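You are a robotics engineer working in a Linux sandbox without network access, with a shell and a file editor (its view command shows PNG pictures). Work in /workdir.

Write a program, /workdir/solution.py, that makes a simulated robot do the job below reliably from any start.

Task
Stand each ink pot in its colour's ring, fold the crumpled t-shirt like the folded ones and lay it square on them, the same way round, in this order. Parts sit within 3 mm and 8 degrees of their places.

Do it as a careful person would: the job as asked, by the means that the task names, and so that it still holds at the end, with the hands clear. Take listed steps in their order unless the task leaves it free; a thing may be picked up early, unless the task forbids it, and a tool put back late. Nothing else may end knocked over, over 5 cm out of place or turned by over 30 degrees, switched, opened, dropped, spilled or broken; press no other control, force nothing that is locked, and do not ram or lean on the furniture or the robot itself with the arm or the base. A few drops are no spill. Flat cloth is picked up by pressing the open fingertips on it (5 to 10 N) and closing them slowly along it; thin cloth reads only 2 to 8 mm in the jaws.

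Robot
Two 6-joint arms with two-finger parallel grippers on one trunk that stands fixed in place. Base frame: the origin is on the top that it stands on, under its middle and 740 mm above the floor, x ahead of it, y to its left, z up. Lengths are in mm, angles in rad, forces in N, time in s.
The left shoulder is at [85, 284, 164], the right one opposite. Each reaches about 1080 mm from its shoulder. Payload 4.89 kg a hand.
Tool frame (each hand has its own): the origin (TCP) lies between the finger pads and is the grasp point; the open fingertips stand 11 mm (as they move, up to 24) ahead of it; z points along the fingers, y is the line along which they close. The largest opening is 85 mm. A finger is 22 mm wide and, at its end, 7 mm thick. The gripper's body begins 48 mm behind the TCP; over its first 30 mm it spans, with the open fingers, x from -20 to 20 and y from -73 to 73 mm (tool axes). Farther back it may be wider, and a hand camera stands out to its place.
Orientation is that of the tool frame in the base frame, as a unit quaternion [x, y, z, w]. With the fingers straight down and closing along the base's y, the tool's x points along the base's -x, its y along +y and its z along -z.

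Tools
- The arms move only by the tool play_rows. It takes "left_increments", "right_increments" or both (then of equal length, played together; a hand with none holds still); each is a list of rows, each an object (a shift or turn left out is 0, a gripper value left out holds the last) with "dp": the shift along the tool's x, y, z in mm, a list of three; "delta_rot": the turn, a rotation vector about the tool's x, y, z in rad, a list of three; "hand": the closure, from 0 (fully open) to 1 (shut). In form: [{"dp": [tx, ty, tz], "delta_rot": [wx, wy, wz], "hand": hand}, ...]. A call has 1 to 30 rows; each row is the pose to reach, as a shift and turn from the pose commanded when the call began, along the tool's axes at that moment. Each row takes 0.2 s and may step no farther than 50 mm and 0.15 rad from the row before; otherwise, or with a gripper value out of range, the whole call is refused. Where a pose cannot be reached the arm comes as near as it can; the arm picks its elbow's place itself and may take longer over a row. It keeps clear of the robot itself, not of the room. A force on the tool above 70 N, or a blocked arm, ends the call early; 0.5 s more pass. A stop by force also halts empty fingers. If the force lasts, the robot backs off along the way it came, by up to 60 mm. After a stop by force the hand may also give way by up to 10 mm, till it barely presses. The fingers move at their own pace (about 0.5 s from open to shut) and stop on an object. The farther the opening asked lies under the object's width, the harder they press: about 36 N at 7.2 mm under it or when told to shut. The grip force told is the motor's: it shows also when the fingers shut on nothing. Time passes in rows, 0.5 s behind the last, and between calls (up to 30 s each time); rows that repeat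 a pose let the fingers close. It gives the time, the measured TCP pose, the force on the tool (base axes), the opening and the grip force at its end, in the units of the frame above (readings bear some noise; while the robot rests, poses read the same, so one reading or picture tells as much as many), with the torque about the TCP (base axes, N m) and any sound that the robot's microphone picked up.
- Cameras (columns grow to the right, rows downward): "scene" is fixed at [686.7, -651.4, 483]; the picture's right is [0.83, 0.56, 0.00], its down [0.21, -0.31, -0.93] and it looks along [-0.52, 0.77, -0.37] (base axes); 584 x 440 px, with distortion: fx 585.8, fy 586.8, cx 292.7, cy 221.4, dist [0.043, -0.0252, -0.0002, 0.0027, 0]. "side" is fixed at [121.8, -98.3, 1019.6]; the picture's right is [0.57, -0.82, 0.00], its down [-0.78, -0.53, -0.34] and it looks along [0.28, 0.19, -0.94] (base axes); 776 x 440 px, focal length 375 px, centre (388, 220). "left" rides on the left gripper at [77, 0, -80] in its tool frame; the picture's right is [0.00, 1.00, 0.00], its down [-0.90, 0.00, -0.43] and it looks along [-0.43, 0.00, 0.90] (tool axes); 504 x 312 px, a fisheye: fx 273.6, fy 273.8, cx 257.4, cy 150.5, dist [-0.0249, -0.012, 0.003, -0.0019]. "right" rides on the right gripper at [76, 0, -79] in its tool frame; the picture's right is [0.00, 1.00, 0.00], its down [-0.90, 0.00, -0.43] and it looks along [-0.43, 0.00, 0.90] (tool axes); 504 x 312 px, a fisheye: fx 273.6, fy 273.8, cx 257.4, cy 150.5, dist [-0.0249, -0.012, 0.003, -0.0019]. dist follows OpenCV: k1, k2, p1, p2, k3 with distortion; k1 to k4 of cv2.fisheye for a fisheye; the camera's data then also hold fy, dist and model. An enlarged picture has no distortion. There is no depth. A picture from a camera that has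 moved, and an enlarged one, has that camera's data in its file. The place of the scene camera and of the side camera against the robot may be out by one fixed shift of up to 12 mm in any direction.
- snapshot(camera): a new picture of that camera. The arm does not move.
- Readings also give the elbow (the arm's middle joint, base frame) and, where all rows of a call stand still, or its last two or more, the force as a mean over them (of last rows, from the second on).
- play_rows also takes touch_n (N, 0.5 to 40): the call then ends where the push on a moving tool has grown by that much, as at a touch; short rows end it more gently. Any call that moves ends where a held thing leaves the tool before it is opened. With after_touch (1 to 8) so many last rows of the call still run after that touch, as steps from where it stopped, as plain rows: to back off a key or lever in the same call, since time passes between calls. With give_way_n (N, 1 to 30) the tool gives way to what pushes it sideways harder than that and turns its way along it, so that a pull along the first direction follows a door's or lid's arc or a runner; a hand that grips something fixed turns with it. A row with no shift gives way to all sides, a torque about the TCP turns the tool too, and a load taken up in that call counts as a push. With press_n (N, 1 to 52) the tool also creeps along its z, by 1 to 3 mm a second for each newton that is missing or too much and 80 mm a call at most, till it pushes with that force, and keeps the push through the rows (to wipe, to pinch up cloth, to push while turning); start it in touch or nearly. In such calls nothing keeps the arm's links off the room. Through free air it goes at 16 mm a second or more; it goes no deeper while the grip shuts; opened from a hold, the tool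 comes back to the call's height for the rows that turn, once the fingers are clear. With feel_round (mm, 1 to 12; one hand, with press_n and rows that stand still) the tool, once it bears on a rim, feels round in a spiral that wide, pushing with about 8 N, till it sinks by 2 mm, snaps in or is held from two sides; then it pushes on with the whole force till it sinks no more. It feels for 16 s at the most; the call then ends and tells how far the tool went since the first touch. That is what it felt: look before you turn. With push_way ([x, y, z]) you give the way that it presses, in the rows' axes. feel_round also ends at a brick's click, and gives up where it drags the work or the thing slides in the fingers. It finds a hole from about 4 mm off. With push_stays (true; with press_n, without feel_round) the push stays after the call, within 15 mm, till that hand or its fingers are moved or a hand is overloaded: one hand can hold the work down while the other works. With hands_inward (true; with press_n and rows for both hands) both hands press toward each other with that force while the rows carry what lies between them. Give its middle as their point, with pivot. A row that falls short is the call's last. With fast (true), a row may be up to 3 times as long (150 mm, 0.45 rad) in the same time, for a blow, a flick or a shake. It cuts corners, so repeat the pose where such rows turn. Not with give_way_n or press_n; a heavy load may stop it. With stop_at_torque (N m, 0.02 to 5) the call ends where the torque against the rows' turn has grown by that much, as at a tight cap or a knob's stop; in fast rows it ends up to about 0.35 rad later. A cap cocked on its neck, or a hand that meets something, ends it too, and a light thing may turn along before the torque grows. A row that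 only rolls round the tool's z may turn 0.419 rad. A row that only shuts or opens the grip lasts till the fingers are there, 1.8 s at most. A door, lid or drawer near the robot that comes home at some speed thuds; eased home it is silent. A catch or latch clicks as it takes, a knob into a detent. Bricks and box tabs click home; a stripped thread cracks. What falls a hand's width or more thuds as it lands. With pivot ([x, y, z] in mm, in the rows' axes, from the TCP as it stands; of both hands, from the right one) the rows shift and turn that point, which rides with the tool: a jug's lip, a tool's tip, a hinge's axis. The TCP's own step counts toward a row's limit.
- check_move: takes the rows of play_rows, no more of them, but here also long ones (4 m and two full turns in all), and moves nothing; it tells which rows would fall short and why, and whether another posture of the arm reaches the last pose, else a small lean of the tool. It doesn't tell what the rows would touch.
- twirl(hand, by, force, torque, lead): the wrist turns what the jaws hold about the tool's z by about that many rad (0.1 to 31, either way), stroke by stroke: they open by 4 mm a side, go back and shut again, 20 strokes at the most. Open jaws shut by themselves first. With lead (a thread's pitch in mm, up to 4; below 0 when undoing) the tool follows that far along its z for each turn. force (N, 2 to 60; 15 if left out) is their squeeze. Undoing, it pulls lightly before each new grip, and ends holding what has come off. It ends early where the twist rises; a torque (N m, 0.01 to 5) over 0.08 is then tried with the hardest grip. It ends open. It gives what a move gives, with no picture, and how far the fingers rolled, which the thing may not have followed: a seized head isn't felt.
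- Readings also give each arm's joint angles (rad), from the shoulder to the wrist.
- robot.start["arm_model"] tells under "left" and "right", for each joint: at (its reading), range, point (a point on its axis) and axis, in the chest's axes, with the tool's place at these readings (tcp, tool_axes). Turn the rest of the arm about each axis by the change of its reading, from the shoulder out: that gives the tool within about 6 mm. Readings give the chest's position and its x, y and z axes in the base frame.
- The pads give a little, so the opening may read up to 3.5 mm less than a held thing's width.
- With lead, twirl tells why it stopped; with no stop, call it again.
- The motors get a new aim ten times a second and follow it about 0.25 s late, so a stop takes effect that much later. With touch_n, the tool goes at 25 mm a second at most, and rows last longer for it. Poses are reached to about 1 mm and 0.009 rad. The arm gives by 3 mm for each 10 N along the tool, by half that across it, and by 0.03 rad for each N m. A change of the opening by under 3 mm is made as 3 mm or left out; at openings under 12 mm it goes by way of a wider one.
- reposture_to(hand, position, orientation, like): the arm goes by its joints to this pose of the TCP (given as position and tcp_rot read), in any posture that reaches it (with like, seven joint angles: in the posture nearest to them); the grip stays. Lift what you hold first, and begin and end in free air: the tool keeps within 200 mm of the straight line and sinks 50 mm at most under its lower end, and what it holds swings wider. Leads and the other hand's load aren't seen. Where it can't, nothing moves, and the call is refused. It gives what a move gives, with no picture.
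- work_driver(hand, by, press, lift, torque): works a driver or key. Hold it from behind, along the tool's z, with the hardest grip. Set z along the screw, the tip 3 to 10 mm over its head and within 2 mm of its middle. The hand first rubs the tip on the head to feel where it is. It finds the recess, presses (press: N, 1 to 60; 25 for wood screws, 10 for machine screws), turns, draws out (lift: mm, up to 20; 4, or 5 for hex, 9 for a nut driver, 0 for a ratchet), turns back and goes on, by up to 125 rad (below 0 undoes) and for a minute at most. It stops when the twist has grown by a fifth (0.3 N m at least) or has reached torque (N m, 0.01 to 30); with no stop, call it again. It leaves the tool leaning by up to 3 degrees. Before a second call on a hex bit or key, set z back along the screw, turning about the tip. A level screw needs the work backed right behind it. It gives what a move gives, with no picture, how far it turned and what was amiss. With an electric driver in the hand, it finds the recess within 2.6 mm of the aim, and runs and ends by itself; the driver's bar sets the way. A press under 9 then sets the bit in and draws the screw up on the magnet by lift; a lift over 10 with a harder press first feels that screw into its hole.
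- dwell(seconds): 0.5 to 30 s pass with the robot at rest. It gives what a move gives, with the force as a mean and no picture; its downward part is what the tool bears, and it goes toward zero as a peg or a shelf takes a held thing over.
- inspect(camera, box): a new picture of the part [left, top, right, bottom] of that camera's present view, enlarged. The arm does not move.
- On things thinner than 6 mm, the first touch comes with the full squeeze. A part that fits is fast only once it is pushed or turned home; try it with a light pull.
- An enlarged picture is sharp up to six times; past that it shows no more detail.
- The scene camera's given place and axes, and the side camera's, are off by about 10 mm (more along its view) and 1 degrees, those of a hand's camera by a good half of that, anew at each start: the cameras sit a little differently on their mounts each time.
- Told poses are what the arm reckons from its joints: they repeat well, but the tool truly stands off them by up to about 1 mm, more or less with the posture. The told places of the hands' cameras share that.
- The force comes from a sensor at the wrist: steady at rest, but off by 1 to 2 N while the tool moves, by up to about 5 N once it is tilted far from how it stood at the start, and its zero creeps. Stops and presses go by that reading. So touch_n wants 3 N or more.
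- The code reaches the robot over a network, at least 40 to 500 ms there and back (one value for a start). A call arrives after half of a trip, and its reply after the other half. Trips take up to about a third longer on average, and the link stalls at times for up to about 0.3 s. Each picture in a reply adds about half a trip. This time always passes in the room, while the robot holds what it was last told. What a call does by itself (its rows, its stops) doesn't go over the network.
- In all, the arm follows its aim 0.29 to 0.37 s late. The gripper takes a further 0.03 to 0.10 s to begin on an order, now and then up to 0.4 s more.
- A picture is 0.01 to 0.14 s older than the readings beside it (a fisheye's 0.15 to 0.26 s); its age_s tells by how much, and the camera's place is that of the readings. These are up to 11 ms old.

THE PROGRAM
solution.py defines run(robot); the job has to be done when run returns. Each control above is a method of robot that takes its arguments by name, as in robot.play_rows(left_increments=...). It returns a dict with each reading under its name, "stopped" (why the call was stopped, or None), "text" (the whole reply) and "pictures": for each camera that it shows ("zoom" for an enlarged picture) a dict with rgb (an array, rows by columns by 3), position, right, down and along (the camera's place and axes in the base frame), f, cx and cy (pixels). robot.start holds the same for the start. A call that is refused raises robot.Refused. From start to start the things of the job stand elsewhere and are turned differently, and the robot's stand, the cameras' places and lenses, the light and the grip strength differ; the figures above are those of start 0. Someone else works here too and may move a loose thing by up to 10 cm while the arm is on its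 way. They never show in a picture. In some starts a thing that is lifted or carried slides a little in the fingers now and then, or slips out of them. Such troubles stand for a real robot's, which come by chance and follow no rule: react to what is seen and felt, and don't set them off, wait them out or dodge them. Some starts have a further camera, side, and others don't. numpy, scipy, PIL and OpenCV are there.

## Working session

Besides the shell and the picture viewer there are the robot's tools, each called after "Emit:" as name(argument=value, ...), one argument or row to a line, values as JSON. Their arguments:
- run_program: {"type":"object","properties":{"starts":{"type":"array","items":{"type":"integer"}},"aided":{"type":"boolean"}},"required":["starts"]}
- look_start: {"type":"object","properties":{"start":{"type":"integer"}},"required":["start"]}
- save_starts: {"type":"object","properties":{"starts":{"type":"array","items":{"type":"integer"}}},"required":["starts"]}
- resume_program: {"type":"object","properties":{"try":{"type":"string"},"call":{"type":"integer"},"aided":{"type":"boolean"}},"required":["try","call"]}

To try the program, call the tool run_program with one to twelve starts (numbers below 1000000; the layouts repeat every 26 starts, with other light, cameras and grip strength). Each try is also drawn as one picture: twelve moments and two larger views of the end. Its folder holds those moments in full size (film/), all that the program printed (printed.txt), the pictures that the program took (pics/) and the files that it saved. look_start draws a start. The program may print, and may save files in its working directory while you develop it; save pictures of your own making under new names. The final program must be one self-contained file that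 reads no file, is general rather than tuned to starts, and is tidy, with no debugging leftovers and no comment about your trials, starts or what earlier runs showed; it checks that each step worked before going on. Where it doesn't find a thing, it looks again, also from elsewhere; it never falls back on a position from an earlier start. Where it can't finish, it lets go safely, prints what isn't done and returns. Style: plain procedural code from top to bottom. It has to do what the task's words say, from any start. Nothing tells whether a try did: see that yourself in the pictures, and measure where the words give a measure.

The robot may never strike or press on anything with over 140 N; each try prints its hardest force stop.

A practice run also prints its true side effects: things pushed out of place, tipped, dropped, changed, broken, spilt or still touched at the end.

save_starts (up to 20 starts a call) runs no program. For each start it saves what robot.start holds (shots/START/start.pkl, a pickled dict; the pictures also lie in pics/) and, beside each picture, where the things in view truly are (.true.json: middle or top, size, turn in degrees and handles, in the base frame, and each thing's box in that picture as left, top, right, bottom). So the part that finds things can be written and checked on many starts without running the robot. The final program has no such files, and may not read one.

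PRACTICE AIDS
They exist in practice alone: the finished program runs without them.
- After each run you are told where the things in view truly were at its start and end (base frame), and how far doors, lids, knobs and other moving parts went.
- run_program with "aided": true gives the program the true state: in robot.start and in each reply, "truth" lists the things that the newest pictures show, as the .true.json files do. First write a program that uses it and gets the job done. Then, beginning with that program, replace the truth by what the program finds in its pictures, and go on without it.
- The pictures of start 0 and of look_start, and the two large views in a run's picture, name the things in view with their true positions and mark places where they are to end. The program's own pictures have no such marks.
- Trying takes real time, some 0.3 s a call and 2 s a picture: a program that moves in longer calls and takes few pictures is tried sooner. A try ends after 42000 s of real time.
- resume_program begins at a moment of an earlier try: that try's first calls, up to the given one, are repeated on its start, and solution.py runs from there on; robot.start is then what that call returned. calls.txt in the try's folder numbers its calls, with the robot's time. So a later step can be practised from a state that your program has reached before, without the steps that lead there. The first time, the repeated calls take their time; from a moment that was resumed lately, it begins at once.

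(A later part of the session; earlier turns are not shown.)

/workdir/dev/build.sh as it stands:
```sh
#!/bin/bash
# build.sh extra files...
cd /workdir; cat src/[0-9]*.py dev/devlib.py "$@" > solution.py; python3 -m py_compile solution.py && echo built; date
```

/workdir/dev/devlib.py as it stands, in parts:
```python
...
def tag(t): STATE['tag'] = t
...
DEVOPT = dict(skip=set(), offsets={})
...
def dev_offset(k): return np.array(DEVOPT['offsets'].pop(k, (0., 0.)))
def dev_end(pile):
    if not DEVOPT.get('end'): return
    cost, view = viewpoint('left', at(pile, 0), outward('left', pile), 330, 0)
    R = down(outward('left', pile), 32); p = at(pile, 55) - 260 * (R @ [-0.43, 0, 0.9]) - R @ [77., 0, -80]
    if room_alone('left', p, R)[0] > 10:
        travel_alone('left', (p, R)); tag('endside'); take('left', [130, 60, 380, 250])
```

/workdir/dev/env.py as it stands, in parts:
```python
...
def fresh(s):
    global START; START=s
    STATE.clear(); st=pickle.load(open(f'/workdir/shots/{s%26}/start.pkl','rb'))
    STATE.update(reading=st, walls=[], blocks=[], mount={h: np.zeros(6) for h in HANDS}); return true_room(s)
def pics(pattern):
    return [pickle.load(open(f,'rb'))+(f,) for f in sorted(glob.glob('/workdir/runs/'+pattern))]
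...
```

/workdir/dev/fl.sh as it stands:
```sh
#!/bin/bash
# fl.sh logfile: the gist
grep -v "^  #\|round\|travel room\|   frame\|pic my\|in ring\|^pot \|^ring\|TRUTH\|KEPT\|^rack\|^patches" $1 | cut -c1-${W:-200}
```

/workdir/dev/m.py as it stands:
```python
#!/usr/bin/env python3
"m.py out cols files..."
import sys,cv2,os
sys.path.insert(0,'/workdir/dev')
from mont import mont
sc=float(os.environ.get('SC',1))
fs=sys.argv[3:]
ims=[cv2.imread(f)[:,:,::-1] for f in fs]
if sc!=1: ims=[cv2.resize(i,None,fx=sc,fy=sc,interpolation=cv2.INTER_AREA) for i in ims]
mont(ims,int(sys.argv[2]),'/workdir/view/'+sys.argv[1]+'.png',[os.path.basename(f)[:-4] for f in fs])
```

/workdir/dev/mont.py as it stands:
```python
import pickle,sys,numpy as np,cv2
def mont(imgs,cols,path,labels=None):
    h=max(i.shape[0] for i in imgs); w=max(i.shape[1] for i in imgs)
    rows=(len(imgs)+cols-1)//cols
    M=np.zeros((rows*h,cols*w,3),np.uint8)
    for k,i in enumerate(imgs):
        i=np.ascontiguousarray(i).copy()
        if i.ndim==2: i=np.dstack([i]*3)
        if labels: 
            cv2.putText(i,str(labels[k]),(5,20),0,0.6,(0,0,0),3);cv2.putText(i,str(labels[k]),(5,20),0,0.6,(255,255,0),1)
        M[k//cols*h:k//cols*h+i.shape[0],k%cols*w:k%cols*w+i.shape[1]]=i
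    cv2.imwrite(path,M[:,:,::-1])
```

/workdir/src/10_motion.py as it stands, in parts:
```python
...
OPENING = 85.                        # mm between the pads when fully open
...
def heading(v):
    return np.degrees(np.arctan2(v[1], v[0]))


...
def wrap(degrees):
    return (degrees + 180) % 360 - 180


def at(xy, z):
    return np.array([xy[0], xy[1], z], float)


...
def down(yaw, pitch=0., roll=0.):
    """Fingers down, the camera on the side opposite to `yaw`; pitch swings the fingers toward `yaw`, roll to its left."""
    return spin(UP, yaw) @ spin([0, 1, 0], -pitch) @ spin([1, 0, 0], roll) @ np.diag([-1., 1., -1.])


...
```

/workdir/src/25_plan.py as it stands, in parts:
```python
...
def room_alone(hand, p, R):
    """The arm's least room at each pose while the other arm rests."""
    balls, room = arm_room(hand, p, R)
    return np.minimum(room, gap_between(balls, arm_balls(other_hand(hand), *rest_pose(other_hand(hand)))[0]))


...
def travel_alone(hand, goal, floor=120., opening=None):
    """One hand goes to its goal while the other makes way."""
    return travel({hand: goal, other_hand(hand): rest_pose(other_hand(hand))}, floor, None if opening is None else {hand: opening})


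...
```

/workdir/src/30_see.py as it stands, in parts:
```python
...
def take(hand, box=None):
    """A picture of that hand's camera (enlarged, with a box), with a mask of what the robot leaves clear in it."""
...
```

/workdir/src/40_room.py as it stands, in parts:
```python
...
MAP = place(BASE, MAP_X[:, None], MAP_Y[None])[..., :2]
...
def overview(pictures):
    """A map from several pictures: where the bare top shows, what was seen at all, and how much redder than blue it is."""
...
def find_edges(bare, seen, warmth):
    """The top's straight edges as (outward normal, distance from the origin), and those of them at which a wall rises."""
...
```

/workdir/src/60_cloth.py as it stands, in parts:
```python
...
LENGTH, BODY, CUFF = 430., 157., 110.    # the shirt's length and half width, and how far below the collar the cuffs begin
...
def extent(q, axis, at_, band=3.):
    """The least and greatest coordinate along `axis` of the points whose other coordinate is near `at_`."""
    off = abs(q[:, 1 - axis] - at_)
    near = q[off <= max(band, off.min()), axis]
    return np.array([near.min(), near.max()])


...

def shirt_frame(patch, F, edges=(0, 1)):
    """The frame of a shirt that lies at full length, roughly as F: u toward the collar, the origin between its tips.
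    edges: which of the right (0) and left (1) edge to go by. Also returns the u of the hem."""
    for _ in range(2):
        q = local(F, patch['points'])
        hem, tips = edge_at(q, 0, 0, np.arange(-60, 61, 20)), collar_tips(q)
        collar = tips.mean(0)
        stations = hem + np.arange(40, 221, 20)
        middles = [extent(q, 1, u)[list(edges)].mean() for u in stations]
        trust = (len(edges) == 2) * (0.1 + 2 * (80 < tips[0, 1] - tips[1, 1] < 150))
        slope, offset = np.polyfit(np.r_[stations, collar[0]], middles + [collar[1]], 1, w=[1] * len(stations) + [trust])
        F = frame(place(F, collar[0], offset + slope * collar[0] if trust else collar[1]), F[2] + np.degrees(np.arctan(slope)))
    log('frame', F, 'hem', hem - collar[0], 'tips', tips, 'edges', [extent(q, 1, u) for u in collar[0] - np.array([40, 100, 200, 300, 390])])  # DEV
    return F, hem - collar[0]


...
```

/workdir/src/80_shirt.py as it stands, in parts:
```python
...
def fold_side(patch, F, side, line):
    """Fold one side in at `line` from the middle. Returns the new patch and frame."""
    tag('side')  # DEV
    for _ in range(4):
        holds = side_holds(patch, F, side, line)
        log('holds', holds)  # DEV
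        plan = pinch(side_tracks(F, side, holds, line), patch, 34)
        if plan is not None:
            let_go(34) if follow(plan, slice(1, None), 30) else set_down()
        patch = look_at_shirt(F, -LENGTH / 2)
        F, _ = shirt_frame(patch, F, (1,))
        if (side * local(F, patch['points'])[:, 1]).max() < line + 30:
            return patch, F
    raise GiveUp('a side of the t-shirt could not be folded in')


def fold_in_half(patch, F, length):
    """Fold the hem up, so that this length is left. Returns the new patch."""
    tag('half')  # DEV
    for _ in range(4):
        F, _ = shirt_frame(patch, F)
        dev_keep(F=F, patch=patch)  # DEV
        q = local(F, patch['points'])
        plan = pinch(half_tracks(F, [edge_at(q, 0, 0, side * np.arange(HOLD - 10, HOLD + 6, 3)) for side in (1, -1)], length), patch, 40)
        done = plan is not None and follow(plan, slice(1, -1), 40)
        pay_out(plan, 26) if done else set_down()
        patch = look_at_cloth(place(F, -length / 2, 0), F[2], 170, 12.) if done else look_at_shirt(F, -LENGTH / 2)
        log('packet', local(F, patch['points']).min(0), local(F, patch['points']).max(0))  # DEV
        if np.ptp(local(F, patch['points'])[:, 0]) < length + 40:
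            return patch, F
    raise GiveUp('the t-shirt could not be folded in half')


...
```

```bash
cd /workdir; export OMP_NUM_THREADS=1; python3 - <<'E'
p='src/60_cloth.py'; s=open(p).read()
s=s.replace('''def shirt_frame(patch, F, edges=(0, 1)):
    """The frame of a shirt that lies at full length, roughly as F: u toward the collar, the origin between its tips.
    edges: which of the right (0) and left (1) edge to go by. Also returns the u of the hem."""''','''def shirt_frame(patch, F):
    """The frame of a shirt that lies at full length, roughly as F: u toward the collar, the origin between its tips.
    Also returns the u of the hem."""''')
s=s.replace('''        middles = [extent(q, 1, u)[list(edges)].mean() for u in stations]
        trust = (len(edges) == 2) * (0.1 + 2 * (80 < tips[0, 1] - tips[1, 1] < 150))
        slope, offset = np.polyfit(np.r_[stations, collar[0]], middles + [collar[1]], 1, w=[1] * len(stations) + [trust])
''','''        edges = np.array([extent(q, 1, u) for u in stations])
        lopsided = 1.4 * BODY < np.median(np.diff(edges)) < 1.78 * BODY             # only the left side is folded in: go by its fold
        trust = 0 if lopsided else 0.1 + 2 * (80 < tips[0, 1] - tips[1, 1] < 150)
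        slope, offset = np.polyfit(np.r_[stations, collar[0]], np.r_[edges[:, 1] if lopsided else edges.mean(1), collar[1]], 1, w=[1] * len(stations) + [trust])
''')
open(p,'w').write(s)
p='src/80_shirt.py'; s=open(p).read()
s=s.replace("shirt_frame(patch, F, (1,))","shirt_frame(patch, F)")
open(p,'w').write(s)
p='dev/devlib.py'; s=open(p).read()
s=s[:s.index("def dev_end(pile):")]+'''def dev_end(pile):
    if not DEVOPT.get('end'): return
    best = None
    for yaw in pile[2] + np.array([-90, 90, -60, -120, 180]):
        R = down(yaw, 38); p = at(pile, 55) - 270 * (R @ [-0.43, 0, 0.9]) - R @ [77., 0, -80]
        if room_alone('left', p, R)[0] > 20:
            try: travel_alone('left', (p, R), opening=OPENING)
            except GiveUp: return
            tag('endside'); take('left', [110, 50, 400, 260]); return
'''
open(p,'w').write(s)
E
echo "DEVOPT['end'] = True" > dev/b35.py; dev/build.sh dev/b35.py; timeout 300 python3 dev/fake.py 6; dev/fl.sh /tmp/fake_start6/log.txt | grep frame
```

```text
built
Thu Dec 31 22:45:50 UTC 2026
Done: the ink pots stand in their rings, and the t-shirt lies folded on the pile.
6 time 240.8 stage 6 cpu 61
frame [376.6, 365.5, 80.1] hem -428.8 tips [[0.2, 52.2], [-0.2, -52.1]] edges [[-144.2, 145.0], [-194.3, 194.1], [-156.8, 155.9], [-153.9, 153.6], [-151.4, 151.2]]
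frame [377.1, 365.6, 79.9] hem -429.0 tips [[-0.2, 53.4], [0.2, -53.4]] edges [[-145.2, 91.3], [-193.9, 91.2], [-156.5, 90.9], [-154.0, 90.8], [-151.8, 90.6]]
frame [377.3, 365.7, 80.0] hem -429.2 tips [[-0.1, 53.1], [0.1, -53.3]] edges [[-91.5, 91.8], [-91.3, 91.4], [-90.6, 91.5], [-91.0, 91.7], [-91.4, 91.1]]
frame [377.3, 365.7, 80.0] hem -429.2 tips [[-0.1, 53.1], [0.1, -53.3]] edges [[-91.5, 91.8], [-91.3, 91.4], [-90.6, 91.5], [-91.0, 91.7], [-91.4, 91.1]]
```

Emit:
run_program(
  starts=[57,61,58,48],
  aided=true,
)

```text
start 57: the program ran to its end; ended at 18 s after 11 calls; force stops 0; side effects: none; picture: runs/035_start57/film.png
truly, at the start (base frame, mm): red ink pot middle [252.0, -57.0, 25.0], turned 11.0 degrees; orange ink pot middle [484.0, -25.0, 25.0], turned -135.0 degrees; green ink pot middle [374.0, -8.0, 25.0], turned 110.0 degrees; teal ink pot middle [410.0, -102.0, 25.0], turned 11.0 degrees; black ink pot middle [133.0, -18.0, 25.0], turned -158.0 degrees; crumpled cream t-shirt middle [310.0, 234.0, 21.0], its own corners (two of the hem, then the upper outer ends) [[350.0, 222.0, 3.0], [364.0, 241.0, 2.0], [311.0, 330.0, 1.0], [405.0, 136.0, 2.0]], the middle of its top edge [305.0, 186.0, 1.0], 28% lying open; ink pot rack middle [327.0, -225.0, 10.0], turned 90.0 degrees
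truly, at the end (base frame, mm): red ink pot middle [252.0, -57.0, 25.0], turned 11.0 degrees; orange ink pot middle [484.0, -25.0, 25.0], turned -135.0 degrees; green ink pot middle [374.0, -8.0, 25.0], turned 110.0 degrees; teal ink pot middle [410.0, -102.0, 25.0], turned 11.0 degrees; black ink pot middle [133.0, -18.0, 25.0], turned -158.0 degrees; crumpled cream t-shirt middle [310.0, 234.0, 21.0], its own corners (two of the hem, then the upper outer ends) [[350.0, 222.0, 3.0], [364.0, 241.0, 2.0], [311.0, 330.0, 1.0], [405.0, 136.0, 2.0]], the middle of its top edge [305.0, 186.0, 1.0], 28% lying open; ink pot rack middle [327.0, -225.0, 10.0], turned 90.0 degrees; folded cream t-shirt middle [312.0, 565.0, 31.0], turned 91.0 degrees; folded cream t-shirt middle [302.0, 561.0, 10.0], turned 89.0 degrees
Stopped: the arms have no room to get where they have to. Not done: stand the ink pots in their rings; fold the t-shirt and lay it on the pile.

start 61: the program ran to its end; ended at 336 s after 132 calls; force stops 0; side effects: none; picture: runs/035_start61/film.png
truly, at the start (base frame, mm): red ink pot middle [373.0, 37.0, 25.0], turned 105.0 degrees; orange ink pot middle [162.0, 128.0, 25.0], turned -120.0 degrees; green ink pot middle [309.0, -90.0, 25.0], turned -115.0 degrees; teal ink pot middle [435.0, -20.0, 25.0], turned -130.0 degrees; black ink pot middle [291.0, -23.0, 25.0], turned -70.0 degrees; crumpled cream t-shirt middle [471.0, 140.0, 21.0], its own corners (two of the hem, then the upper outer ends) [[492.0, 104.0, 2.0], [515.0, 108.0, 2.0], [537.0, 210.0, 1.0], [474.0, 4.0, 1.0]], the middle of its top edge [434.0, 108.0, 1.0], 28% lying open; folded cream t-shirt middle [761.0, 462.0, 31.0], turned 46.0 degrees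; folded cream t-shirt middle [751.0, 466.0, 10.0], turned 44.0 degrees; ink pot rack middle [214.0, -107.0, 10.0], turned 45.0 degrees
truly, at the end (base frame, mm): red ink pot middle [290.0, -184.0, 30.0], turned 150.0 degrees; orange ink pot middle [252.0, -146.0, 30.0], turned -106.0 degrees; green ink pot middle [213.0, -107.0, 30.0], turned -80.0 degrees; teal ink pot middle [175.0, -68.0, 30.0], turned -145.0 degrees; black ink pot middle [138.0, -30.0, 30.0], turned -36.0 degrees; crumpled cream t-shirt middle [796.0, 434.0, 56.0], its own corners (two of the hem, then the upper outer ends) [[712.0, 460.0, 51.0], [775.0, 557.0, 52.0], [845.0, 482.0, 61.0], [745.0, 407.0, 58.0]], the middle of its top edge [716.0, 520.0, 45.0], 28% lying open; folded cream t-shirt middle [761.0, 462.0, 31.0], turned 46.0 degrees; folded cream t-shirt middle [751.0, 466.0, 10.0], turned 44.0 degrees
Stopped: the folded t-shirt does not lie square on the pile. Not done: fold the t-shirt and lay it on the pile.

start 58: the program ran to its end; ended at 375 s after 134 calls; force stops 0; side effects: none; picture: runs/035_start58/film.png
truly, at the start (base frame, mm): red ink pot middle [523.0, 13.0, 25.0], turned 97.0 degrees; orange ink pot middle [433.0, 43.0, 25.0], turned -130.0 degrees; green ink pot middle [493.0, -64.0, 25.0], turned 146.0 degrees; teal ink pot middle [183.0, -76.0, 25.0], turned 148.0 degrees; black ink pot middle [182.0, -21.0, 25.0], turned 82.0 degrees; crumpled cream t-shirt middle [264.0, 187.0, 21.0], its own corners (two of the hem, then the upper outer ends) [[304.0, 177.0, 3.0], [318.0, 197.0, 2.0], [260.0, 283.0, 1.0], [364.0, 93.0, 2.0]], the middle of its top edge [261.0, 138.0, 1.0], 28% lying open; ink pot rack middle [377.0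, -175.0, 10.0], turned 90.0 degrees
truly, at the end (base frame, mm): red ink pot middle [485.0, -175.0, 30.0], turned 87.0 degrees; orange ink pot middle [431.0, -176.0, 30.0], turned -140.0 degrees; green ink pot middle [377.0, -175.0, 30.0], turned 145.0 degrees; teal ink pot middle [322.0, -175.0, 30.0], turned 117.0 degrees; black ink pot middle [270.0, -175.0, 30.0], turned 141.0 degrees; crumpled cream t-shirt middle [383.0, 615.0, 56.0], its own corners (two of the hem, then the upper outer ends) [[306.0, 574.0, 51.0], [290.0, 683.0, 46.0], [366.0, 671.0, 51.0], [373.0, 559.0, 51.0]], the middle of its top edge [268.0, 609.0, 43.0], 27% lying open; folded cream t-shirt middle [362.0, 615.0, 31.0], turned 91.0 degrees; folded cream t-shirt middle [352.0, 611.0, 10.0], turned 89.0 degrees
Done: the ink pots stand in their rings, and the t-shirt lies folded on the pile.

start 48: the program ran to its end; ended at 18 s after 11 calls; force stops 0; side effects: none; picture: runs/035_start48/film.png
truly, at the start (base frame, mm): red ink pot middle [289.0, 50.0, 25.0], turned 164.0 degrees; orange ink pot middle [211.0, 23.0, 25.0], turned 107.0 degrees; green ink pot middle [389.0, 7.0, 25.0], turned 22.0 degrees; teal ink pot middle [271.0, -13.0, 25.0], turned 104.0 degrees; black ink pot middle [110.0, -52.0, 25.0], turned -119.0 degrees; crumpled cream t-shirt middle [276.0, 185.0, 21.0], its own corners (two of the hem, then the upper outer ends) [[315.0, 170.0, 2.0], [331.0, 189.0, 2.0], [282.0, 281.0, 1.0], [365.0, 81.0, 2.0]], the middle of its top edge [268.0, 137.0, 1.0], 28% lying open; ink pot rack middle [277.0, -175.0, 10.0], turned 90.0 degrees
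truly, at the end (base frame, mm): red ink pot middle [289.0, 50.0, 25.0], turned 164.0 degrees; orange ink pot middle [211.0, 23.0, 25.0], turned 107.0 degrees; green ink pot middle [389.0, 7.0, 25.0], turned 22.0 degrees; teal ink pot middle [271.0, -13.0, 25.0], turned 104.0 degrees; black ink pot middle [110.0, -52.0, 25.0], turned -119.0 degrees; crumpled cream t-shirt middle [276.0, 185.0, 21.0], its own corners (two of the hem, then the upper outer ends) [[315.0, 170.0, 2.0], [331.0, 189.0, 2.0], [282.0, 281.0, 1.0], [365.0, 81.0, 2.0]], the middle of its top edge [268.0, 137.0, 1.0], 28% lying open; ink pot rack middle [277.0, -175.0, 10.0], turned 90.0 degrees; folded cream t-shirt middle [262.0, 615.0, 31.0], turned 91.0 degrees; folded cream t-shirt middle [252.0, 611.0, 10.0], turned 89.0 degrees
Stopped: the arms have no room to get where they have to. Not done: stand the ink pots in their rings; fold the t-shirt and lay it on the pile.
```

```bash
cd /workdir; for s in 57 48; do echo == $s; cut -c1-260 runs/035_start$s/log.txt | grep -v round | tail -22; done
```

```text
== 57
rack [0.9, [312.0, -232.0, 0.0]]
patches [[-0.7, 294.9, 222.4, np.True_, 398.9], [-0.9, 292.0, 573.3, np.True_, 398.2]]
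edges [[89.5, 782.7], [-0.5, 521.3]] walls [[180.0, 235.0], [89.5, 782.7], [-0.5, 521.3]]
   travel room -40.7
      why left 9 {'wall1': [-4, 8, [428.0, 729.0, 260.0]], 'wall2': [-40, 0, [418.0, 436.0, 461.0]]}
      why right 9 {'wall2': [-5, 0, [373.0, -181.0, 465.0]]}
  #4 t=7.4 real=25 rows=9  l:[426, 730, 260] e=2 F=[0.0, -0.3, 0.3]  w=85.1 r:[356, -198, 304] e=1 F=[-0.1, -0.7, 0.7]  w=85.1  
  pic my/003_rackr call 5
   travel room -5.2
      why left 9 {'wall1': [-5, 0, [426.0, 729.0, 260.0]]}
  #6 t=10.1 real=37 rows=9  l:[428, 728, 261] e=1 F=[-0.1, -0.1, -0.2]  w=85.1 r:[313, -179, 125] e=1 F=[0.5, 0.4, 1.1]  w=85.1  
  pic my/004_rackr call 7
   travel room -4.1
      why left 18 {'wall1': [-4, 17, [428.0, 729.0, 260.0]]}
  #8 t=14.6 real=52 rows=18  l:[428, 729, 260] e=1 F=[-0.1, 0.0, 0.4]  w=85.1 r:[378, -259, 124] e=1 F=[-0.5, -0.6, 0.2]  w=85.1  
  pic my/005_rackr call 9
mount right [-3.5, 4.7, 3.0] [-2.6, -2.3, -1.3] rms x10 0.6 [5, 5, 4]
   travel room -54.4
      why left 20 {'wall2': [-54, 6, [511.0, 415.0, 271.0]]}
GAVE UP the arms have no room to get where they have to
  #10 t=17.5 real=64 rows=1  l:[428, 729, 260] e=0 F=[0.0, -0.1, 0.2]  w=60.3 r:[378, -259, 124] e=0 F=[-0.6, -0.4, 0.1]  w=59.9  
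  #11 t=18.4 real=68 rows=1  l:[428, 729, 259] e=0 F=[0.1, 0.0, 0.4]  w=60.3 r:[378, -259, 125] e=0 F=[-0.6, -0.6, 0.2]  w=59.9  
== 48
patches [[-0.7, 275.6, 173.8, np.True_, 398.2], [-0.9, 253.4, 621.4, np.True_, 411.5]]
edges [[0.0, 468.0], [90.0, 824.0]] walls [[180.0, 235.0], [0.0, 468.0], [90.0, 824.0]]
   travel room -97.7
      why left 9 {'wall1': [-97, 0, [418.0, 436.0, 460.0]]}
      why right 9 {'wall1': [-50, 0, [367.0, -172.0, 465.0]]}
  #4 t=6.8 real=26 rows=9  l:[426, 728, 260] e=2 F=[-0.5, 0.2, 0.2]  w=85.3 r:[299, -133, 305] e=1 F=[0.5, -0.1, 1.1]  w=85.3  
  pic my/003_rackr call 5
   travel room -20.0
      why left 9 {'wall1': [-20, 8, [428.0, 729.0, 260.0]]}
  #6 t=9.5 real=35 rows=9  l:[428, 729, 260] e=1 F=[-0.3, 0.0, 0.3]  w=85.3 r:[263, -110, 119] e=1 F=[0.5, -0.5, 0.9]  w=85.3  
  pic my/004_rackr call 7
   travel room -20.5
      why left 18 {'wall1': [-20, 0, [428.0, 729.0, 260.0]]}
  #8 t=14.1 real=52 rows=18  l:[428, 728, 260] e=1 F=[0.0, -0.3, 0.7]  w=85.3 r:[329, -197, 124] e=0 F=[0.8, 1.0, 0.8]  w=85.3  
  pic my/005_rackr call 9
mount right [-0.7, -0.6, -5.6] [-0.6, 1.3, 0.1] rms x10 0.4 [5, 5, 4]
   travel room -89.6
      why left 19 {'wall1': [-89, 5, [489.0, 456.0, 269.0]]}
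      why right 19 {'wall1': [-30, 14, [433.0, -613.0, 236.0]]}
GAVE UP the arms have no room to get where they have to
  #10 t=17.1 real=63 rows=1  l:[428, 728, 260] e=0 F=[-0.4, 0.2, 0.7]  w=60.3 r:[329, -197, 124] e=0 F=[1.1, 0.9, 0.5]  w=60.1  
  #11 t=18.1 real=66 rows=1  l:[428, 728, 260] e=0 F=[-0.3, 0.0, 0.6]  w=60.3 r:[329, -197, 125] e=0 F=[1.1, 1.0, 0.4]  w=60.1  
```

```bash
cd /workdir; for r in 035_start61 035_start58; do echo == $r; awk '/_pile call/{f=1} f' runs/$r/log.txt | grep -E "rows=5 |^holds|^frame|^packet|^end|TRUTH|^pile|BEST|^plan|GAVE" | cut -c1-250; done; export OMP_NUM_THREADS=1; ls runs/035_start61/my runs/035_start58/my | grep -E "(flat|side|half|end|packet).*png" | tr '\n' ' '
```

```text
== 035_start61
 TRUTH {'centre': [471, 140, 21], 'top_z': 67.0, 'own_corners': [[492, 104, 2], [515, 108, 2], [537, 210, 1], [473, 4, 2]], 'lies_open': 0.3, 'neck': [434, 108, 1]}
pile [772.0, 457.2, 135.6] [222.3, 185.2] scoops [10.2, -1.5] votes x10 24.1
 TRUTH {'centre': [471, 140, 21], 'top_z': 67.0, 'own_corners': [[492, 104, 2], [515, 108, 2], [537, 210, 1], [473, 4, 2]], 'lies_open': 0.3, 'neck': [434, 108, 1]}
BEST [523.2, [460.0, 200.0, -80.0]] of 3176
BEST [109.5, [505.0, 155.0, -50.0]] of 4564
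plan 0.0 {'left': [[542, 213, 24, 0, 0], [738, 194, 36, 0, 0]], 'right': [[450, 3, 24, 0, 0], [427, -67, 36, 0, 0]]}
  #75 t=183.9 real=842 rows=5  l:[542, 213, 26] e=1 F=[0.2, -1.0, 0.7]  w=5.9 r:[450, 2, 26] e=1 F=[0.1, -0.2, 1.6]  w=3.8  
 TRUTH {'centre': [531, 142, 8], 'top_z': 39.0, 'own_corners': [[314, 198, 4], [533, 356, 8], [734, 203, 7], [431, -73, 1]], 'lies_open': 0.6, 'neck': [504, 160, 6]}
plan 25.2 {'left': [[538, 351, 24, 0, 0], [565, 417, 40, -10, -2]], 'right': [[323, 186, 24, 0, 0], [300, 364, 40, -21, 11]]}
  #85 t=209.4 real=1322 rows=5  l:[538, 351, 27] e=1 F=[-0.1, -0.4, 4.2]  w=3.5 r:[323, 186, 27] e=1 F=[1.2, -1.2, 3.2]  w=3.1  
 TRUTH {'centre': [466, 196, 6], 'top_z': 29.0, 'own_corners': [[293, 380, 2], [560, 427, 2], [630, 144, 7], [340, 88, 1]], 'lies_open': 0.9, 'neck': [498, 3, 2]}
frame [497.6, -24.8, -80.7] hem -434.0 tips [[0.3, 50.9], [-0.4, -52.5]] edges [[-148.0, 134.6], [-190.3, 191.7], [-163.6, 166.4], [-162.3, 163.7], [-158.0, 154.2]]
holds [[-417.2, 153.1], [-110.0, 195.1]]
plan 0.0 {'left': [[568, 409, 24, 0, 0], [501, 399, 38, 0, 0]], 'right': [[659, 113, 24, 0, 0], [511, 89, 38, 0, 0]]}
  #94 t=237.1 real=1650 rows=5  l:[568, 409, 27] e=1 F=[-0.4, -0.4, 1.2]  w=2.4 r:[658, 113, 28] e=2 F=[-0.3, -1.4, 4.0]  w=2.4  
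 TRUTH {'centre': [451, 194, 7], 'top_z': 38.0, 'own_corners': [[298, 381, 2], [504, 429, 17], [542, 133, 18], [341, 88, 1]], 'lies_open': 0.7, 'neck': [508, 5, 2]}
frame [507.4, -23.1, -82.7] hem -438.4 tips [[-2.1, 51.8], [2.2, -52.2]] edges [[-161.6, 86.7], [-199.2, 87.9], [-172.4, 86.4], [-174.8, 90.3], [-173.6, 86.9]]
holds [[-412.7, 170.7], [-110.0, 200.3]]
plan 72.4 {'left': [[302, 349, 25, -5, 40], [401, 371, 40, -2, 19]], 'right': [[309, 58, 26, -1, 10], [467, 83, 38, 0, 0]]}
  #103 t=261.0 real=1891 rows=5  l:[302, 349, 26] e=1 F=[2.3, 0.5, 0.4]  w=2.8 r:[310, 58, 29] e=2 F=[2.0, 0.1, 2.9]  w=2.8  
 TRUTH {'centre': [463, 197, 8], 'top_z': 37.0, 'own_corners': [[407, 407, 21], [487, 426, 17], [524, 132, 17], [419, 88, 29]], 'lies_open': 0.5, 'neck': [491, 4, 2]}
frame [488.7, -24.1, -82.7] hem -442.3 tips [[-1.7, 52.2], [1.7, -51.3]] edges [[-91.2, 87.4], [-89.0, 88.9], [-90.2, 88.7], [-95.2, 92.5], [-88.7, 91.8]]
 TRUTH {'centre': [463, 197, 8], 'top_z': 37.0, 'own_corners': [[407, 407, 21], [487, 426, 17], [524, 132, 17], [419, 88, 29]], 'lies_open': 0.5, 'neck': [491, 4, 2]}
pile [771.3, 457.4, 135.6] [222.5, 185.3] scoops [10.2, -0.6] votes x10 23.2
frame [488.7, -24.1, -82.7] hem -442.3 tips [[-1.7, 52.2], [1.7, -51.3]] edges [[-91.2, 87.4], [-88.9, 88.9], [-90.1, 88.7], [-95.2, 92.5], [-88.6, 91.8]]
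plan 75.7 {'left': [[512, 414, 27, -30, -4], [560, -1, 54, -17, -17]], 'right': [[369, 391, 25, 0, 0], [423, -27, 51, -2, 15]]}
  #114 t=291.6 real=2168 rows=5  l:[512, 414, 29] e=1 F=[1.7, -0.6, 0.3]  w=2.8 r:[368, 391, 29] e=3 F=[-0.1, -1.4, 3.7]  w=4.5  
 TRUTH {'centre': [474, 114, 15], 'top_z': 47.0, 'own_corners': [[452, 1, 6], [546, 5, 11], [521, 139, 11], [422, 93, 19]], 'lies_open': 0.3, 'neck': [495, 15, 2]}
packet [-238.4, -94.4] [-14.4, 97.4]
plan 153.7 {'left': [[536, 204, 29, -19, -2], [914, 410, 94, 0, 0]], 'right': [[389, 189, 29, 19, -4], [810, 303, 94, 29, 30]]}
  #122 t=310.1 real=2438 rows=5  l:[537, 204, 33] e=2 F=[-0.2, -1.3, 4.1]  w=7.7 r:[389, 189, 32] e=1 F=[1.2, -1.0, 1.1]  w=7.7  
 TRUTH {'centre': [796, 434, 56], 'top_z': 81.0, 'own_corners': [[712, 460, 51], [775, 557, 52], [845, 482, 61], [745, 407, 58]], 'lies_open': 0.3, 'neck': [716, 520, 45]}
end [-147.6, -97.9] [117.4, 118.0] [111.2, 92.6]
GAVE UP the folded t-shirt does not lie square on the pile
== 035_start58
 TRUTH {'centre': [264, 187, 21], 'top_z': 67.0, 'own_corners': [[304, 177, 3], [318, 197, 2], [260, 283, 1], [364, 93, 2]], 'lies_open': 0.3, 'neck': [261, 138, 1]}
pile [363.6, 614.0, 0.9] [217.2, 181.0] scoops [-0.9, 10.0] votes x10 -22.9
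 TRUTH {'centre': [264, 187, 21], 'top_z': 67.0, 'own_corners': [[304, 177, 3], [318, 197, 2], [260, 283, 1], [364, 93, 2]], 'lies_open': 0.3, 'neck': [261, 138, 1]}
BEST [513.6, [340.0, 155.0, 80.0]] of 513
BEST [211.9, [400.0, 125.0, 0.0]] of 1576
plan 44.8 {'left': [[257, 290, 27, -16, -11], [520, 328, 36, 0, 0]], 'right': [[338, 80, 24, 0, 0], [520, -78, 36, 0, 0]]}
  #77 t=207.2 real=822 rows=5  l:[257, 290, 29] e=1 F=[-0.2, 0.1, 2.8]  w=4.4 r:[339, 81, 28] e=2 F=[-0.3, 1.8, 5.0]  w=4.4  
 TRUTH {'centre': [441, 136, 8], 'top_z': 37.0, 'own_corners': [[256, 6, 6], [289, 278, 6], [524, 330, 2], [525, -92, 1]], 'lies_open': 0.6, 'neck': [416, 125, 8]}
plan 76.5 {'left': [[288, 269, 27, 1, 19], [175, -14, 40, -10, 2]], 'right': [[270, 6, 24, 0, 0], [441, -61, 38, 0, 0]]}
  #88 t=239.9 real=1397 rows=5  l:[289, 270, 28] e=1 F=[1.9, -0.4, 1.0]  w=3.3 r:[271, 7, 26] e=1 F=[0.7, 0.3, 2.0]  w=3.3  
 TRUTH {'centre': [335, 162, 5], 'top_z': 33.0, 'own_corners': [[452, -81, 9], [170, -22, 11], [198, 270, 1], [495, 217, 1]], 'lies_open': 0.9, 'neck': [372, 355, 2]}
frame [374.9, 368.8, 79.5] hem -433.6 tips [[-1.3, 51.8], [1.3, -52.7]] edges [[-149.9, 130.8], [-188.4, 191.4], [-161.1, 164.8], [-160.5, 161.6], [-159.5, 156.2]]
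holds [[-414.2, 154.8], [-110.0, 195.2]]
plan 78.6 {'right': [[161, -17, 26, 2, 10], [234, -31, 40, 2, 10]], 'left': [[174, 277, 25, 7, 40], [333, 261, 39, -13, 12]]}
  #98 t=280.3 real=1871 rows=5  r:[162, -16, 28] e=2 F=[0.5, -0.1, 3.5]  w=3.0 l:[175, 275, 28] e=2 F=[4.7, -0.5, 9.8]  w=1.9  
 TRUTH {'centre': [348, 159, 7], 'top_z': 34.0, 'own_corners': [[442, -80, 9], [231, -42, 17], [278, 256, 23], [492, 216, 1]], 'lies_open': 0.7, 'neck': [361, 355, 2]}
frame [364.7, 367.7, 78.7] hem -434.6 tips [[-2.0, 51.1], [2.0, -51.8]] edges [[-159.2, 93.0], [-194.0, 94.6], [-166.2, 92.7], [-166.6, 91.6], [-167.7, 91.8]]
holds [[-412.8, 169.9], [-110.0, 195.0]]
plan 0.0 {'right': [[436, -68, 24, 0, 0], [334, -47, 38, 0, 0]], 'left': [[520, 224, 24, 0, 0], [370, 254, 38, 0, 0]]}
  #106 t=299.8 real=2121 rows=5  r:[436, -68, 27] e=1 F=[-0.2, 0.9, 2.5]  w=2.2 l:[521, 224, 28] e=2 F=[-1.5, 0.5, 7.1]  w=4.1  
 TRUTH {'centre': [332, 161, 8], 'top_z': 34.0, 'own_corners': [[322, -58, 22], [246, -46, 17], [290, 253, 22], [402, 236, 23]], 'lies_open': 0.5, 'neck': [372, 352, 2]}
frame [374.3, 364.5, 78.6] hem -437.6 tips [[-1.7, 50.1], [1.7, -51.2]] edges [[-88.2, 92.1], [-87.2, 94.1], [-87.0, 93.3], [-91.3, 91.6], [-91.8, 88.8]]
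 TRUTH {'centre': [332, 161, 8], 'top_z': 34.0, 'own_corners': [[322, -58, 22], [246, -46, 17], [290, 253, 22], [402, 236, 23]], 'lies_open': 0.5, 'neck': [372, 352, 2]}
pile [363.9, 614.1, 0.9] [217.3, 180.6] scoops [-0.9, 10.0] votes x10 -22.9
frame [374.3, 364.5, 78.6] hem -437.6 tips [[-1.7, 50.1], [1.7, -51.2]] edges [[-88.2, 92.1], [-87.1, 94.1], [-87.0, 93.3], [-91.3, 91.6], [-91.8, 88.8]]
plan 54.4 {'left': [[221, -41, 27, 10, -2], [311, 365, 50, -3, 30]], 'right': [[364, -63, 27, -19, 4], [446, 343, 54, -19, 4]]}
  #116 t=324.9 real=2365 rows=5  l:[221, -42, 28] e=1 F=[-0.9, 0.0, 4.2]  w=3.0 r:[364, -63, 30] e=1 F=[-0.2, 1.2, 1.1]  w=3.7  
 TRUTH {'centre': [348, 243, 13], 'top_z': 42.0, 'own_corners': [[391, 338, 5], [317, 372, 3], [293, 251, 17], [400, 232, 16]], 'lies_open': 0.3, 'neck': [373, 343, 2]}
packet [-226.2, -93.5] [-0.7, 96.9]
plan 144.8 {'left': [[272, 177, 29, -10, 2], [495, 682, 94, 0, 0]], 'right': [[409, 144, 29, -29, 7], [492, 534, 94, 14, 39]]}
  #125 t=350.1 real=2710 rows=5  l:[273, 177, 32] e=2 F=[0.1, 1.7, 7.1]  w=7.0 r:[410, 144, 32] e=2 F=[-0.5, 1.1, 5.8]  w=7.0  
 TRUTH {'centre': [383, 615, 56], 'top_z': 78.0, 'own_corners': [[306, 574, 51], [290, 683, 46], [366, 671, 51], [373, 559, 51]], 'lies_open': 0.3, 'neck': [268, 609, 43]}
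end [-128.8, -95.8] [108.4, 95.5] [108.6, 90.3]
032_flat.png 033_side.png 034_side.png 035_side.png 036_side.png 038_half.png 039_half.png 040_packet.png 041_end.png 042_endside.png 031_flat.png 032_side.png 033_side.png 034_side.png 035_side.png 037_half.png 038_half.png 039_packet.png 040_end.png 041_endside.png 
```

```bash
cd /workdir; export OMP_NUM_THREADS=1; a=runs/035_start58/my; b=runs/035_start61/my; SC=0.6 python3 dev/m.py a 4 $a/036_side.png $a/039_half.png $a/041_end.png $a/042_endside.png $b/035_side.png $b/038_half.png $b/040_end.png $b/041_endside.png; SC=0.9 python3 dev/m.py b 2 runs/035_start57/my/00[12]_*.png runs/035_start48/my/00[12]_*.png
```

```text
(no output)
```

View /workdir/view/a.png

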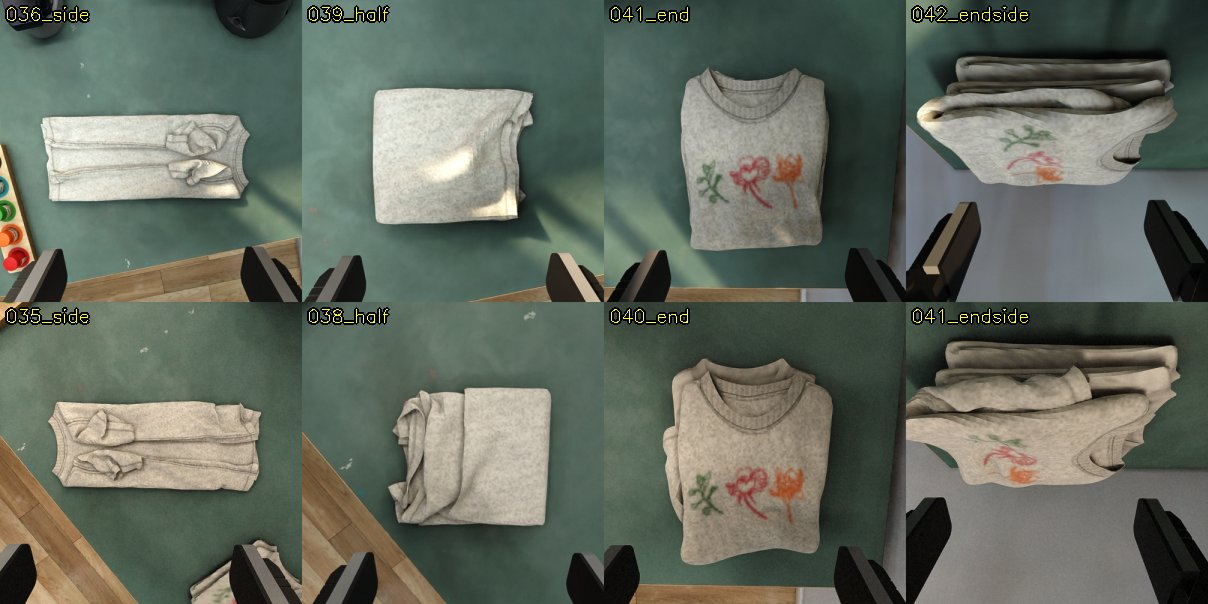

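View /workdir/view/b.png

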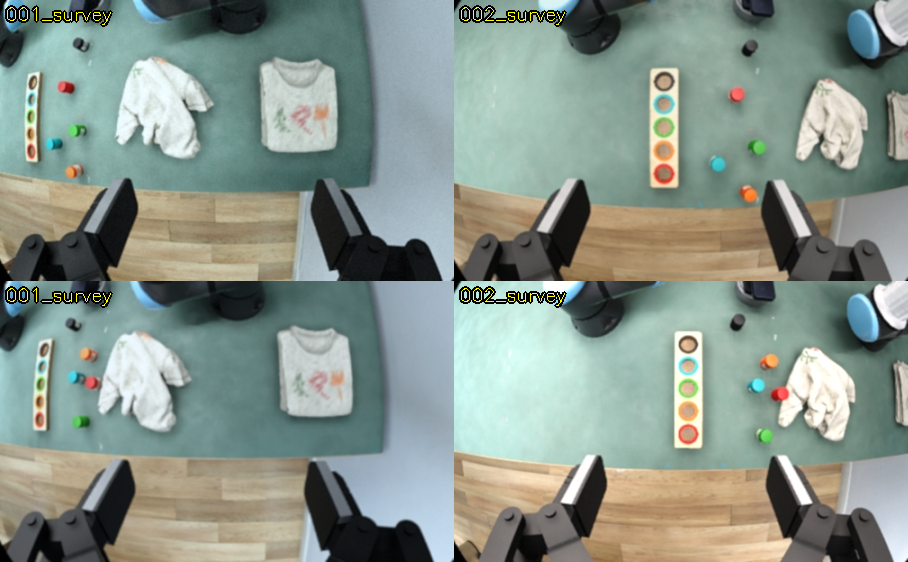

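```bash
cd /workdir; export OMP_NUM_THREADS=1; python3 - <<'E'
import cv2,sys
sys.path.insert(0,'/workdir/dev')
from mont import mont
def crop(f,b,s=2):
    im=cv2.imread(f)[:,:,::-1]; x0,y0,x1,y1=b
    return cv2.resize(im[y0:y1,x0:x1],None,fx=s,fy=s,interpolation=cv2.INTER_CUBIC)
b='/workdir/runs/035_start61/my/'; a='/workdir/runs/035_start58/my/'
ims=[crop(b+'031_flat.png',(300,100,480,400),1.7),crop(b+'033_side.png',(300,100,480,400),1.7),crop(b+'035_side.png',(300,100,480,400),1.7),crop(a+'036_side.png',(40,130,220,430),1.7),
 crop(b+'037_half.png',(0,0,504,312),.6),crop(b+'038_half.png',(130,120,310,420),1.7),crop(b+'036_pile.png',(0,0,504,504),.6),crop(a+'039_half.png',(240,110,420,410),1.7)]
mont(ims,4,'/workdir/view/a.png',['flat','s1','s2','58 s2','close','half','pile','58 half'])
E
grep -E "mount|edges \[\[|^look|rack" runs/035_start61/log.txt | grep -v "frame\|flat?" | cut -c1-200; grep -E "mount" runs/035_start58/log.txt; cat dev/env.py
```

```text
rack [0.9, [208.0, -96.0, 136.0]]
edges [[134.0, 388.1], [-46.0, 416.2]] walls [[180.0, 235.0], [134.0, 388.1]]
rack [0.9, [208.0, -96.0, 136.0]]
edges [[134.0, 388.1], [-46.0, 416.2]] walls [[180.0, 235.0], [134.0, 388.1]]
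rack [0.9, [208.0, -96.0, 136.0]]
edges [[44.0, 1068.3], [134.0, 388.2], [-46.0, 416.5]] walls [[180.0, 235.0], [44.0, 1068.3], [134.0, 388.2]]
rack [0.9, [208.0, -96.0, 136.0]]
edges [[44.0, 1068.3], [134.0, 388.2], [-46.0, 414.6]] walls [[180.0, 235.0], [44.0, 1068.3], [134.0, 388.2]]
  pic my/005_rackr call 9
  pic my/006_rackr call 11
  pic my/007_rackr call 13
mount right [1.4, -8.0, 1.6] [0.1, -1.9, 0.1] rms x10 0.6 [5, 4, 4]
look left 6.0 [381.2, 100.0]
look left 6.0 [437.7, 100.0]
look left 4.7 [992.5, 100.0]
look left 2.6 [1400.1, 99.2]
look left 3.1 [1125.1, 100.0]
look left 2.8 [777.3, 100.0]
look left 6.0 [382.9, 100.0]
look right 14.9 [387.3, 100.0]
look left 3.2 [480.0, 100.0]
mount right [-3.0, -2.1, 1.2] [3.1, 1.2, 0.6] rms x10 0.6 [5, 5, 4]
mount left [6.4, -1.3, -1.3] [-5.8, -5.2, 1.3] rms x10 0.6 [5, 4, 4]
"exec this: loads src + devlib into the caller's globals, logs to stdout"
import os,sys,glob,pickle
os.makedirs('/tmp/e_start0',exist_ok=True); os.chdir('/tmp/e_start0')
for f in sorted(glob.glob('/workdir/src/[0-9]*.py'))+['/workdir/dev/devlib.py']: exec(compile(open(f).read(),f,'exec'))
sys.path.insert(0,'/workdir/dev'); from mont import mont
def log(*a):
    if not os.environ.get('QUIET'): print(*[fmt(x) for x in a])
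def fresh(s):
    global START; START=s
    STATE.clear(); st=pickle.load(open(f'/workdir/shots/{s%26}/start.pkl','rb'))
    STATE.update(reading=st, walls=[], blocks=[], mount={h: np.zeros(6) for h in HANDS}); return true_room(s)
def pics(pattern):
    return [pickle.load(open(f,'rb'))+(f,) for f in sorted(glob.glob('/workdir/runs/'+pattern))]
def show(ims,cols,labs=None,name='a'): mont([np.clip(i,0,255).astype(np.uint8) for i in ims],cols,f'/workdir/view/{name}.png',labs or ['']*len(ims))
np.set_printoptions(precision=1,suppress=True,linewidth=170)
```

View /workdir/view/a.png

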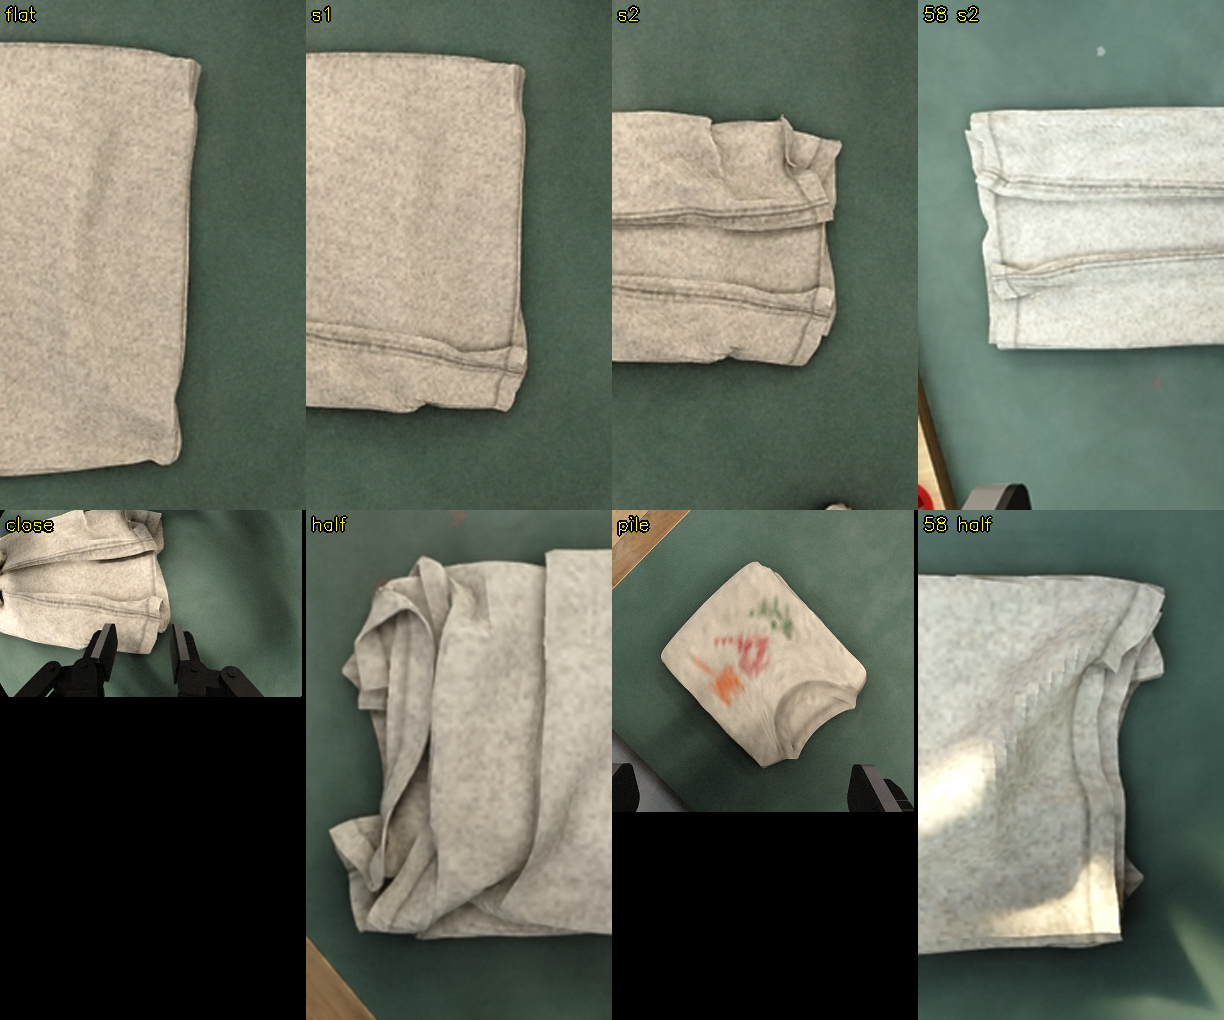

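```bash
cd /workdir; export OMP_NUM_THREADS=1; cat > /tmp/t_wall.py <<'E'
import os; os.environ['QUIET']='1'
exec(open('/workdir/dev/env.py').read())
for d in sorted(glob.glob('/workdir/runs/0[23][0-9]_start*')):
    P=pics(os.path.basename(d)+'/my/*_survey.pkl')
    if not P: continue
    s=int(d.split('start')[-1]); T=fresh(s)
    for n in sorted({2,len(P)}):
        ps=[p[0] for p in P[:n]]
        bare,seen,warm=overview(ps); edges,walls=find_edges(bare,seen,warm)
        out=[]
        for nrm,lim in edges:
            b=seen&(abs(MAP@nrm-lim-90)<60); a=round(wrap(heading(nrm)-T[2])/90)*90
            out.append(f"{a}:{'W' if abs(a)==180 or a==90 else 'o'} "+(f"{np.median(warm[b])-np.median(warm[bare]):.2f}/{np.median(warm[b]):.2f}" if b.any() else 'none'))
        print(os.path.basename(d),n,f'table {np.median(warm[bare]):.2f}',out)
E
python3 /tmp/t_wall.py
```

```text
029_start0 2 table -0.05 ['0:o 0.56/0.52', '90:W 0.06/0.01']
029_start1 2 table -0.15 ['-180:W -0.02/-0.17', '0:o 0.60/0.45']
029_start1 4 table -0.17 ['90:W 0.05/-0.12', '0:o 0.58/0.41']
029_start2 2 table -0.08 ['-180:W 0.06/-0.02', '0:o 0.54/0.46']
029_start2 4 table -0.07 ['-180:W 0.07/-0.01', '0:o 0.53/0.46']
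029_start22 2 table 0.07 ['90:W 0.02/0.09', '0:o 0.52/0.59']
029_start3 2 table -0.06 ['0:o 0.55/0.50', '90:W -0.05/-0.11']
029_start4 2 table -0.03 ['0:o 0.52/0.49', '90:W 0.08/0.05']
029_start8 2 table -0.03 ['0:o 0.62/0.59', '90:W 0.03/0.00']
029_start9 2 table -0.12 ['180:W 0.04/-0.09', '0:o 0.58/0.45']
029_start9 4 table -0.13 ['90:W 0.10/-0.03', '-180:W 0.05/-0.08', '0:o 0.54/0.41']
030_start0 2 table -0.05 ['0:o 0.55/0.50', '90:W 0.06/0.01']
030_start0 3 table -0.05 ['0:o 0.53/0.47', '90:W 0.06/0.01']
030_start17 2 table -0.00 ['0:o 0.56/0.55', '90:W 0.00/-0.00']
030_start17 3 table -0.01 ['0:o 0.55/0.54', '90:W 0.03/0.02']
030_start23 2 table -0.07 ['0:o 0.60/0.53', '90:W -0.00/-0.07']
030_start23 3 table -0.08 ['0:o 0.54/0.46', '90:W 0.01/-0.07', '-180:W 0.04/-0.04']
030_start6 2 table -0.16 ['0:o 0.57/0.41', '90:W 0.07/-0.09']
030_start6 3 table -0.16 ['0:o 0.56/0.39', '90:W 0.08/-0.09']
032_start29 2 table -0.00 ['0:o 0.49/0.49', '90:W -0.07/-0.07']
032_start31 2 table 0.08 ['0:o 0.42/0.49', '90:W -0.11/-0.03']
032_start34 2 table -0.07 ['0:o 0.53/0.46', '90:W 0.06/-0.01']
032_start34 3 table -0.07 ['0:o 0.52/0.45', '90:W 0.06/-0.01']
032_start35 2 table -0.12 ['-180:W 0.02/-0.09', '0:o 0.55/0.43']
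032_start35 4 table -0.15 ['90:W 0.08/-0.07', '-180:W 0.07/-0.08', '0:o 0.56/0.41']
035_start48 2 table -0.13 ['0:o 0.39/0.26', '90:W -0.05/-0.18']
035_start57 2 table -0.11 ['90:W -0.06/-0.16', '0:o 0.43/0.32']
035_start58 2 table -0.05 ['0:o 0.47/0.42', '90:W -0.06/-0.11']
035_start58 3 table -0.05 ['0:o 0.44/0.39', '90:W -0.04/-0.09']
035_start61 2 table -0.02 ['180:W 0.04/0.02', '0:o 0.43/0.41']
035_start61 4 table -0.03 ['90:W 0.06/0.03', '180:W 0.05/0.03', '0:o 0.43/0.40']
```

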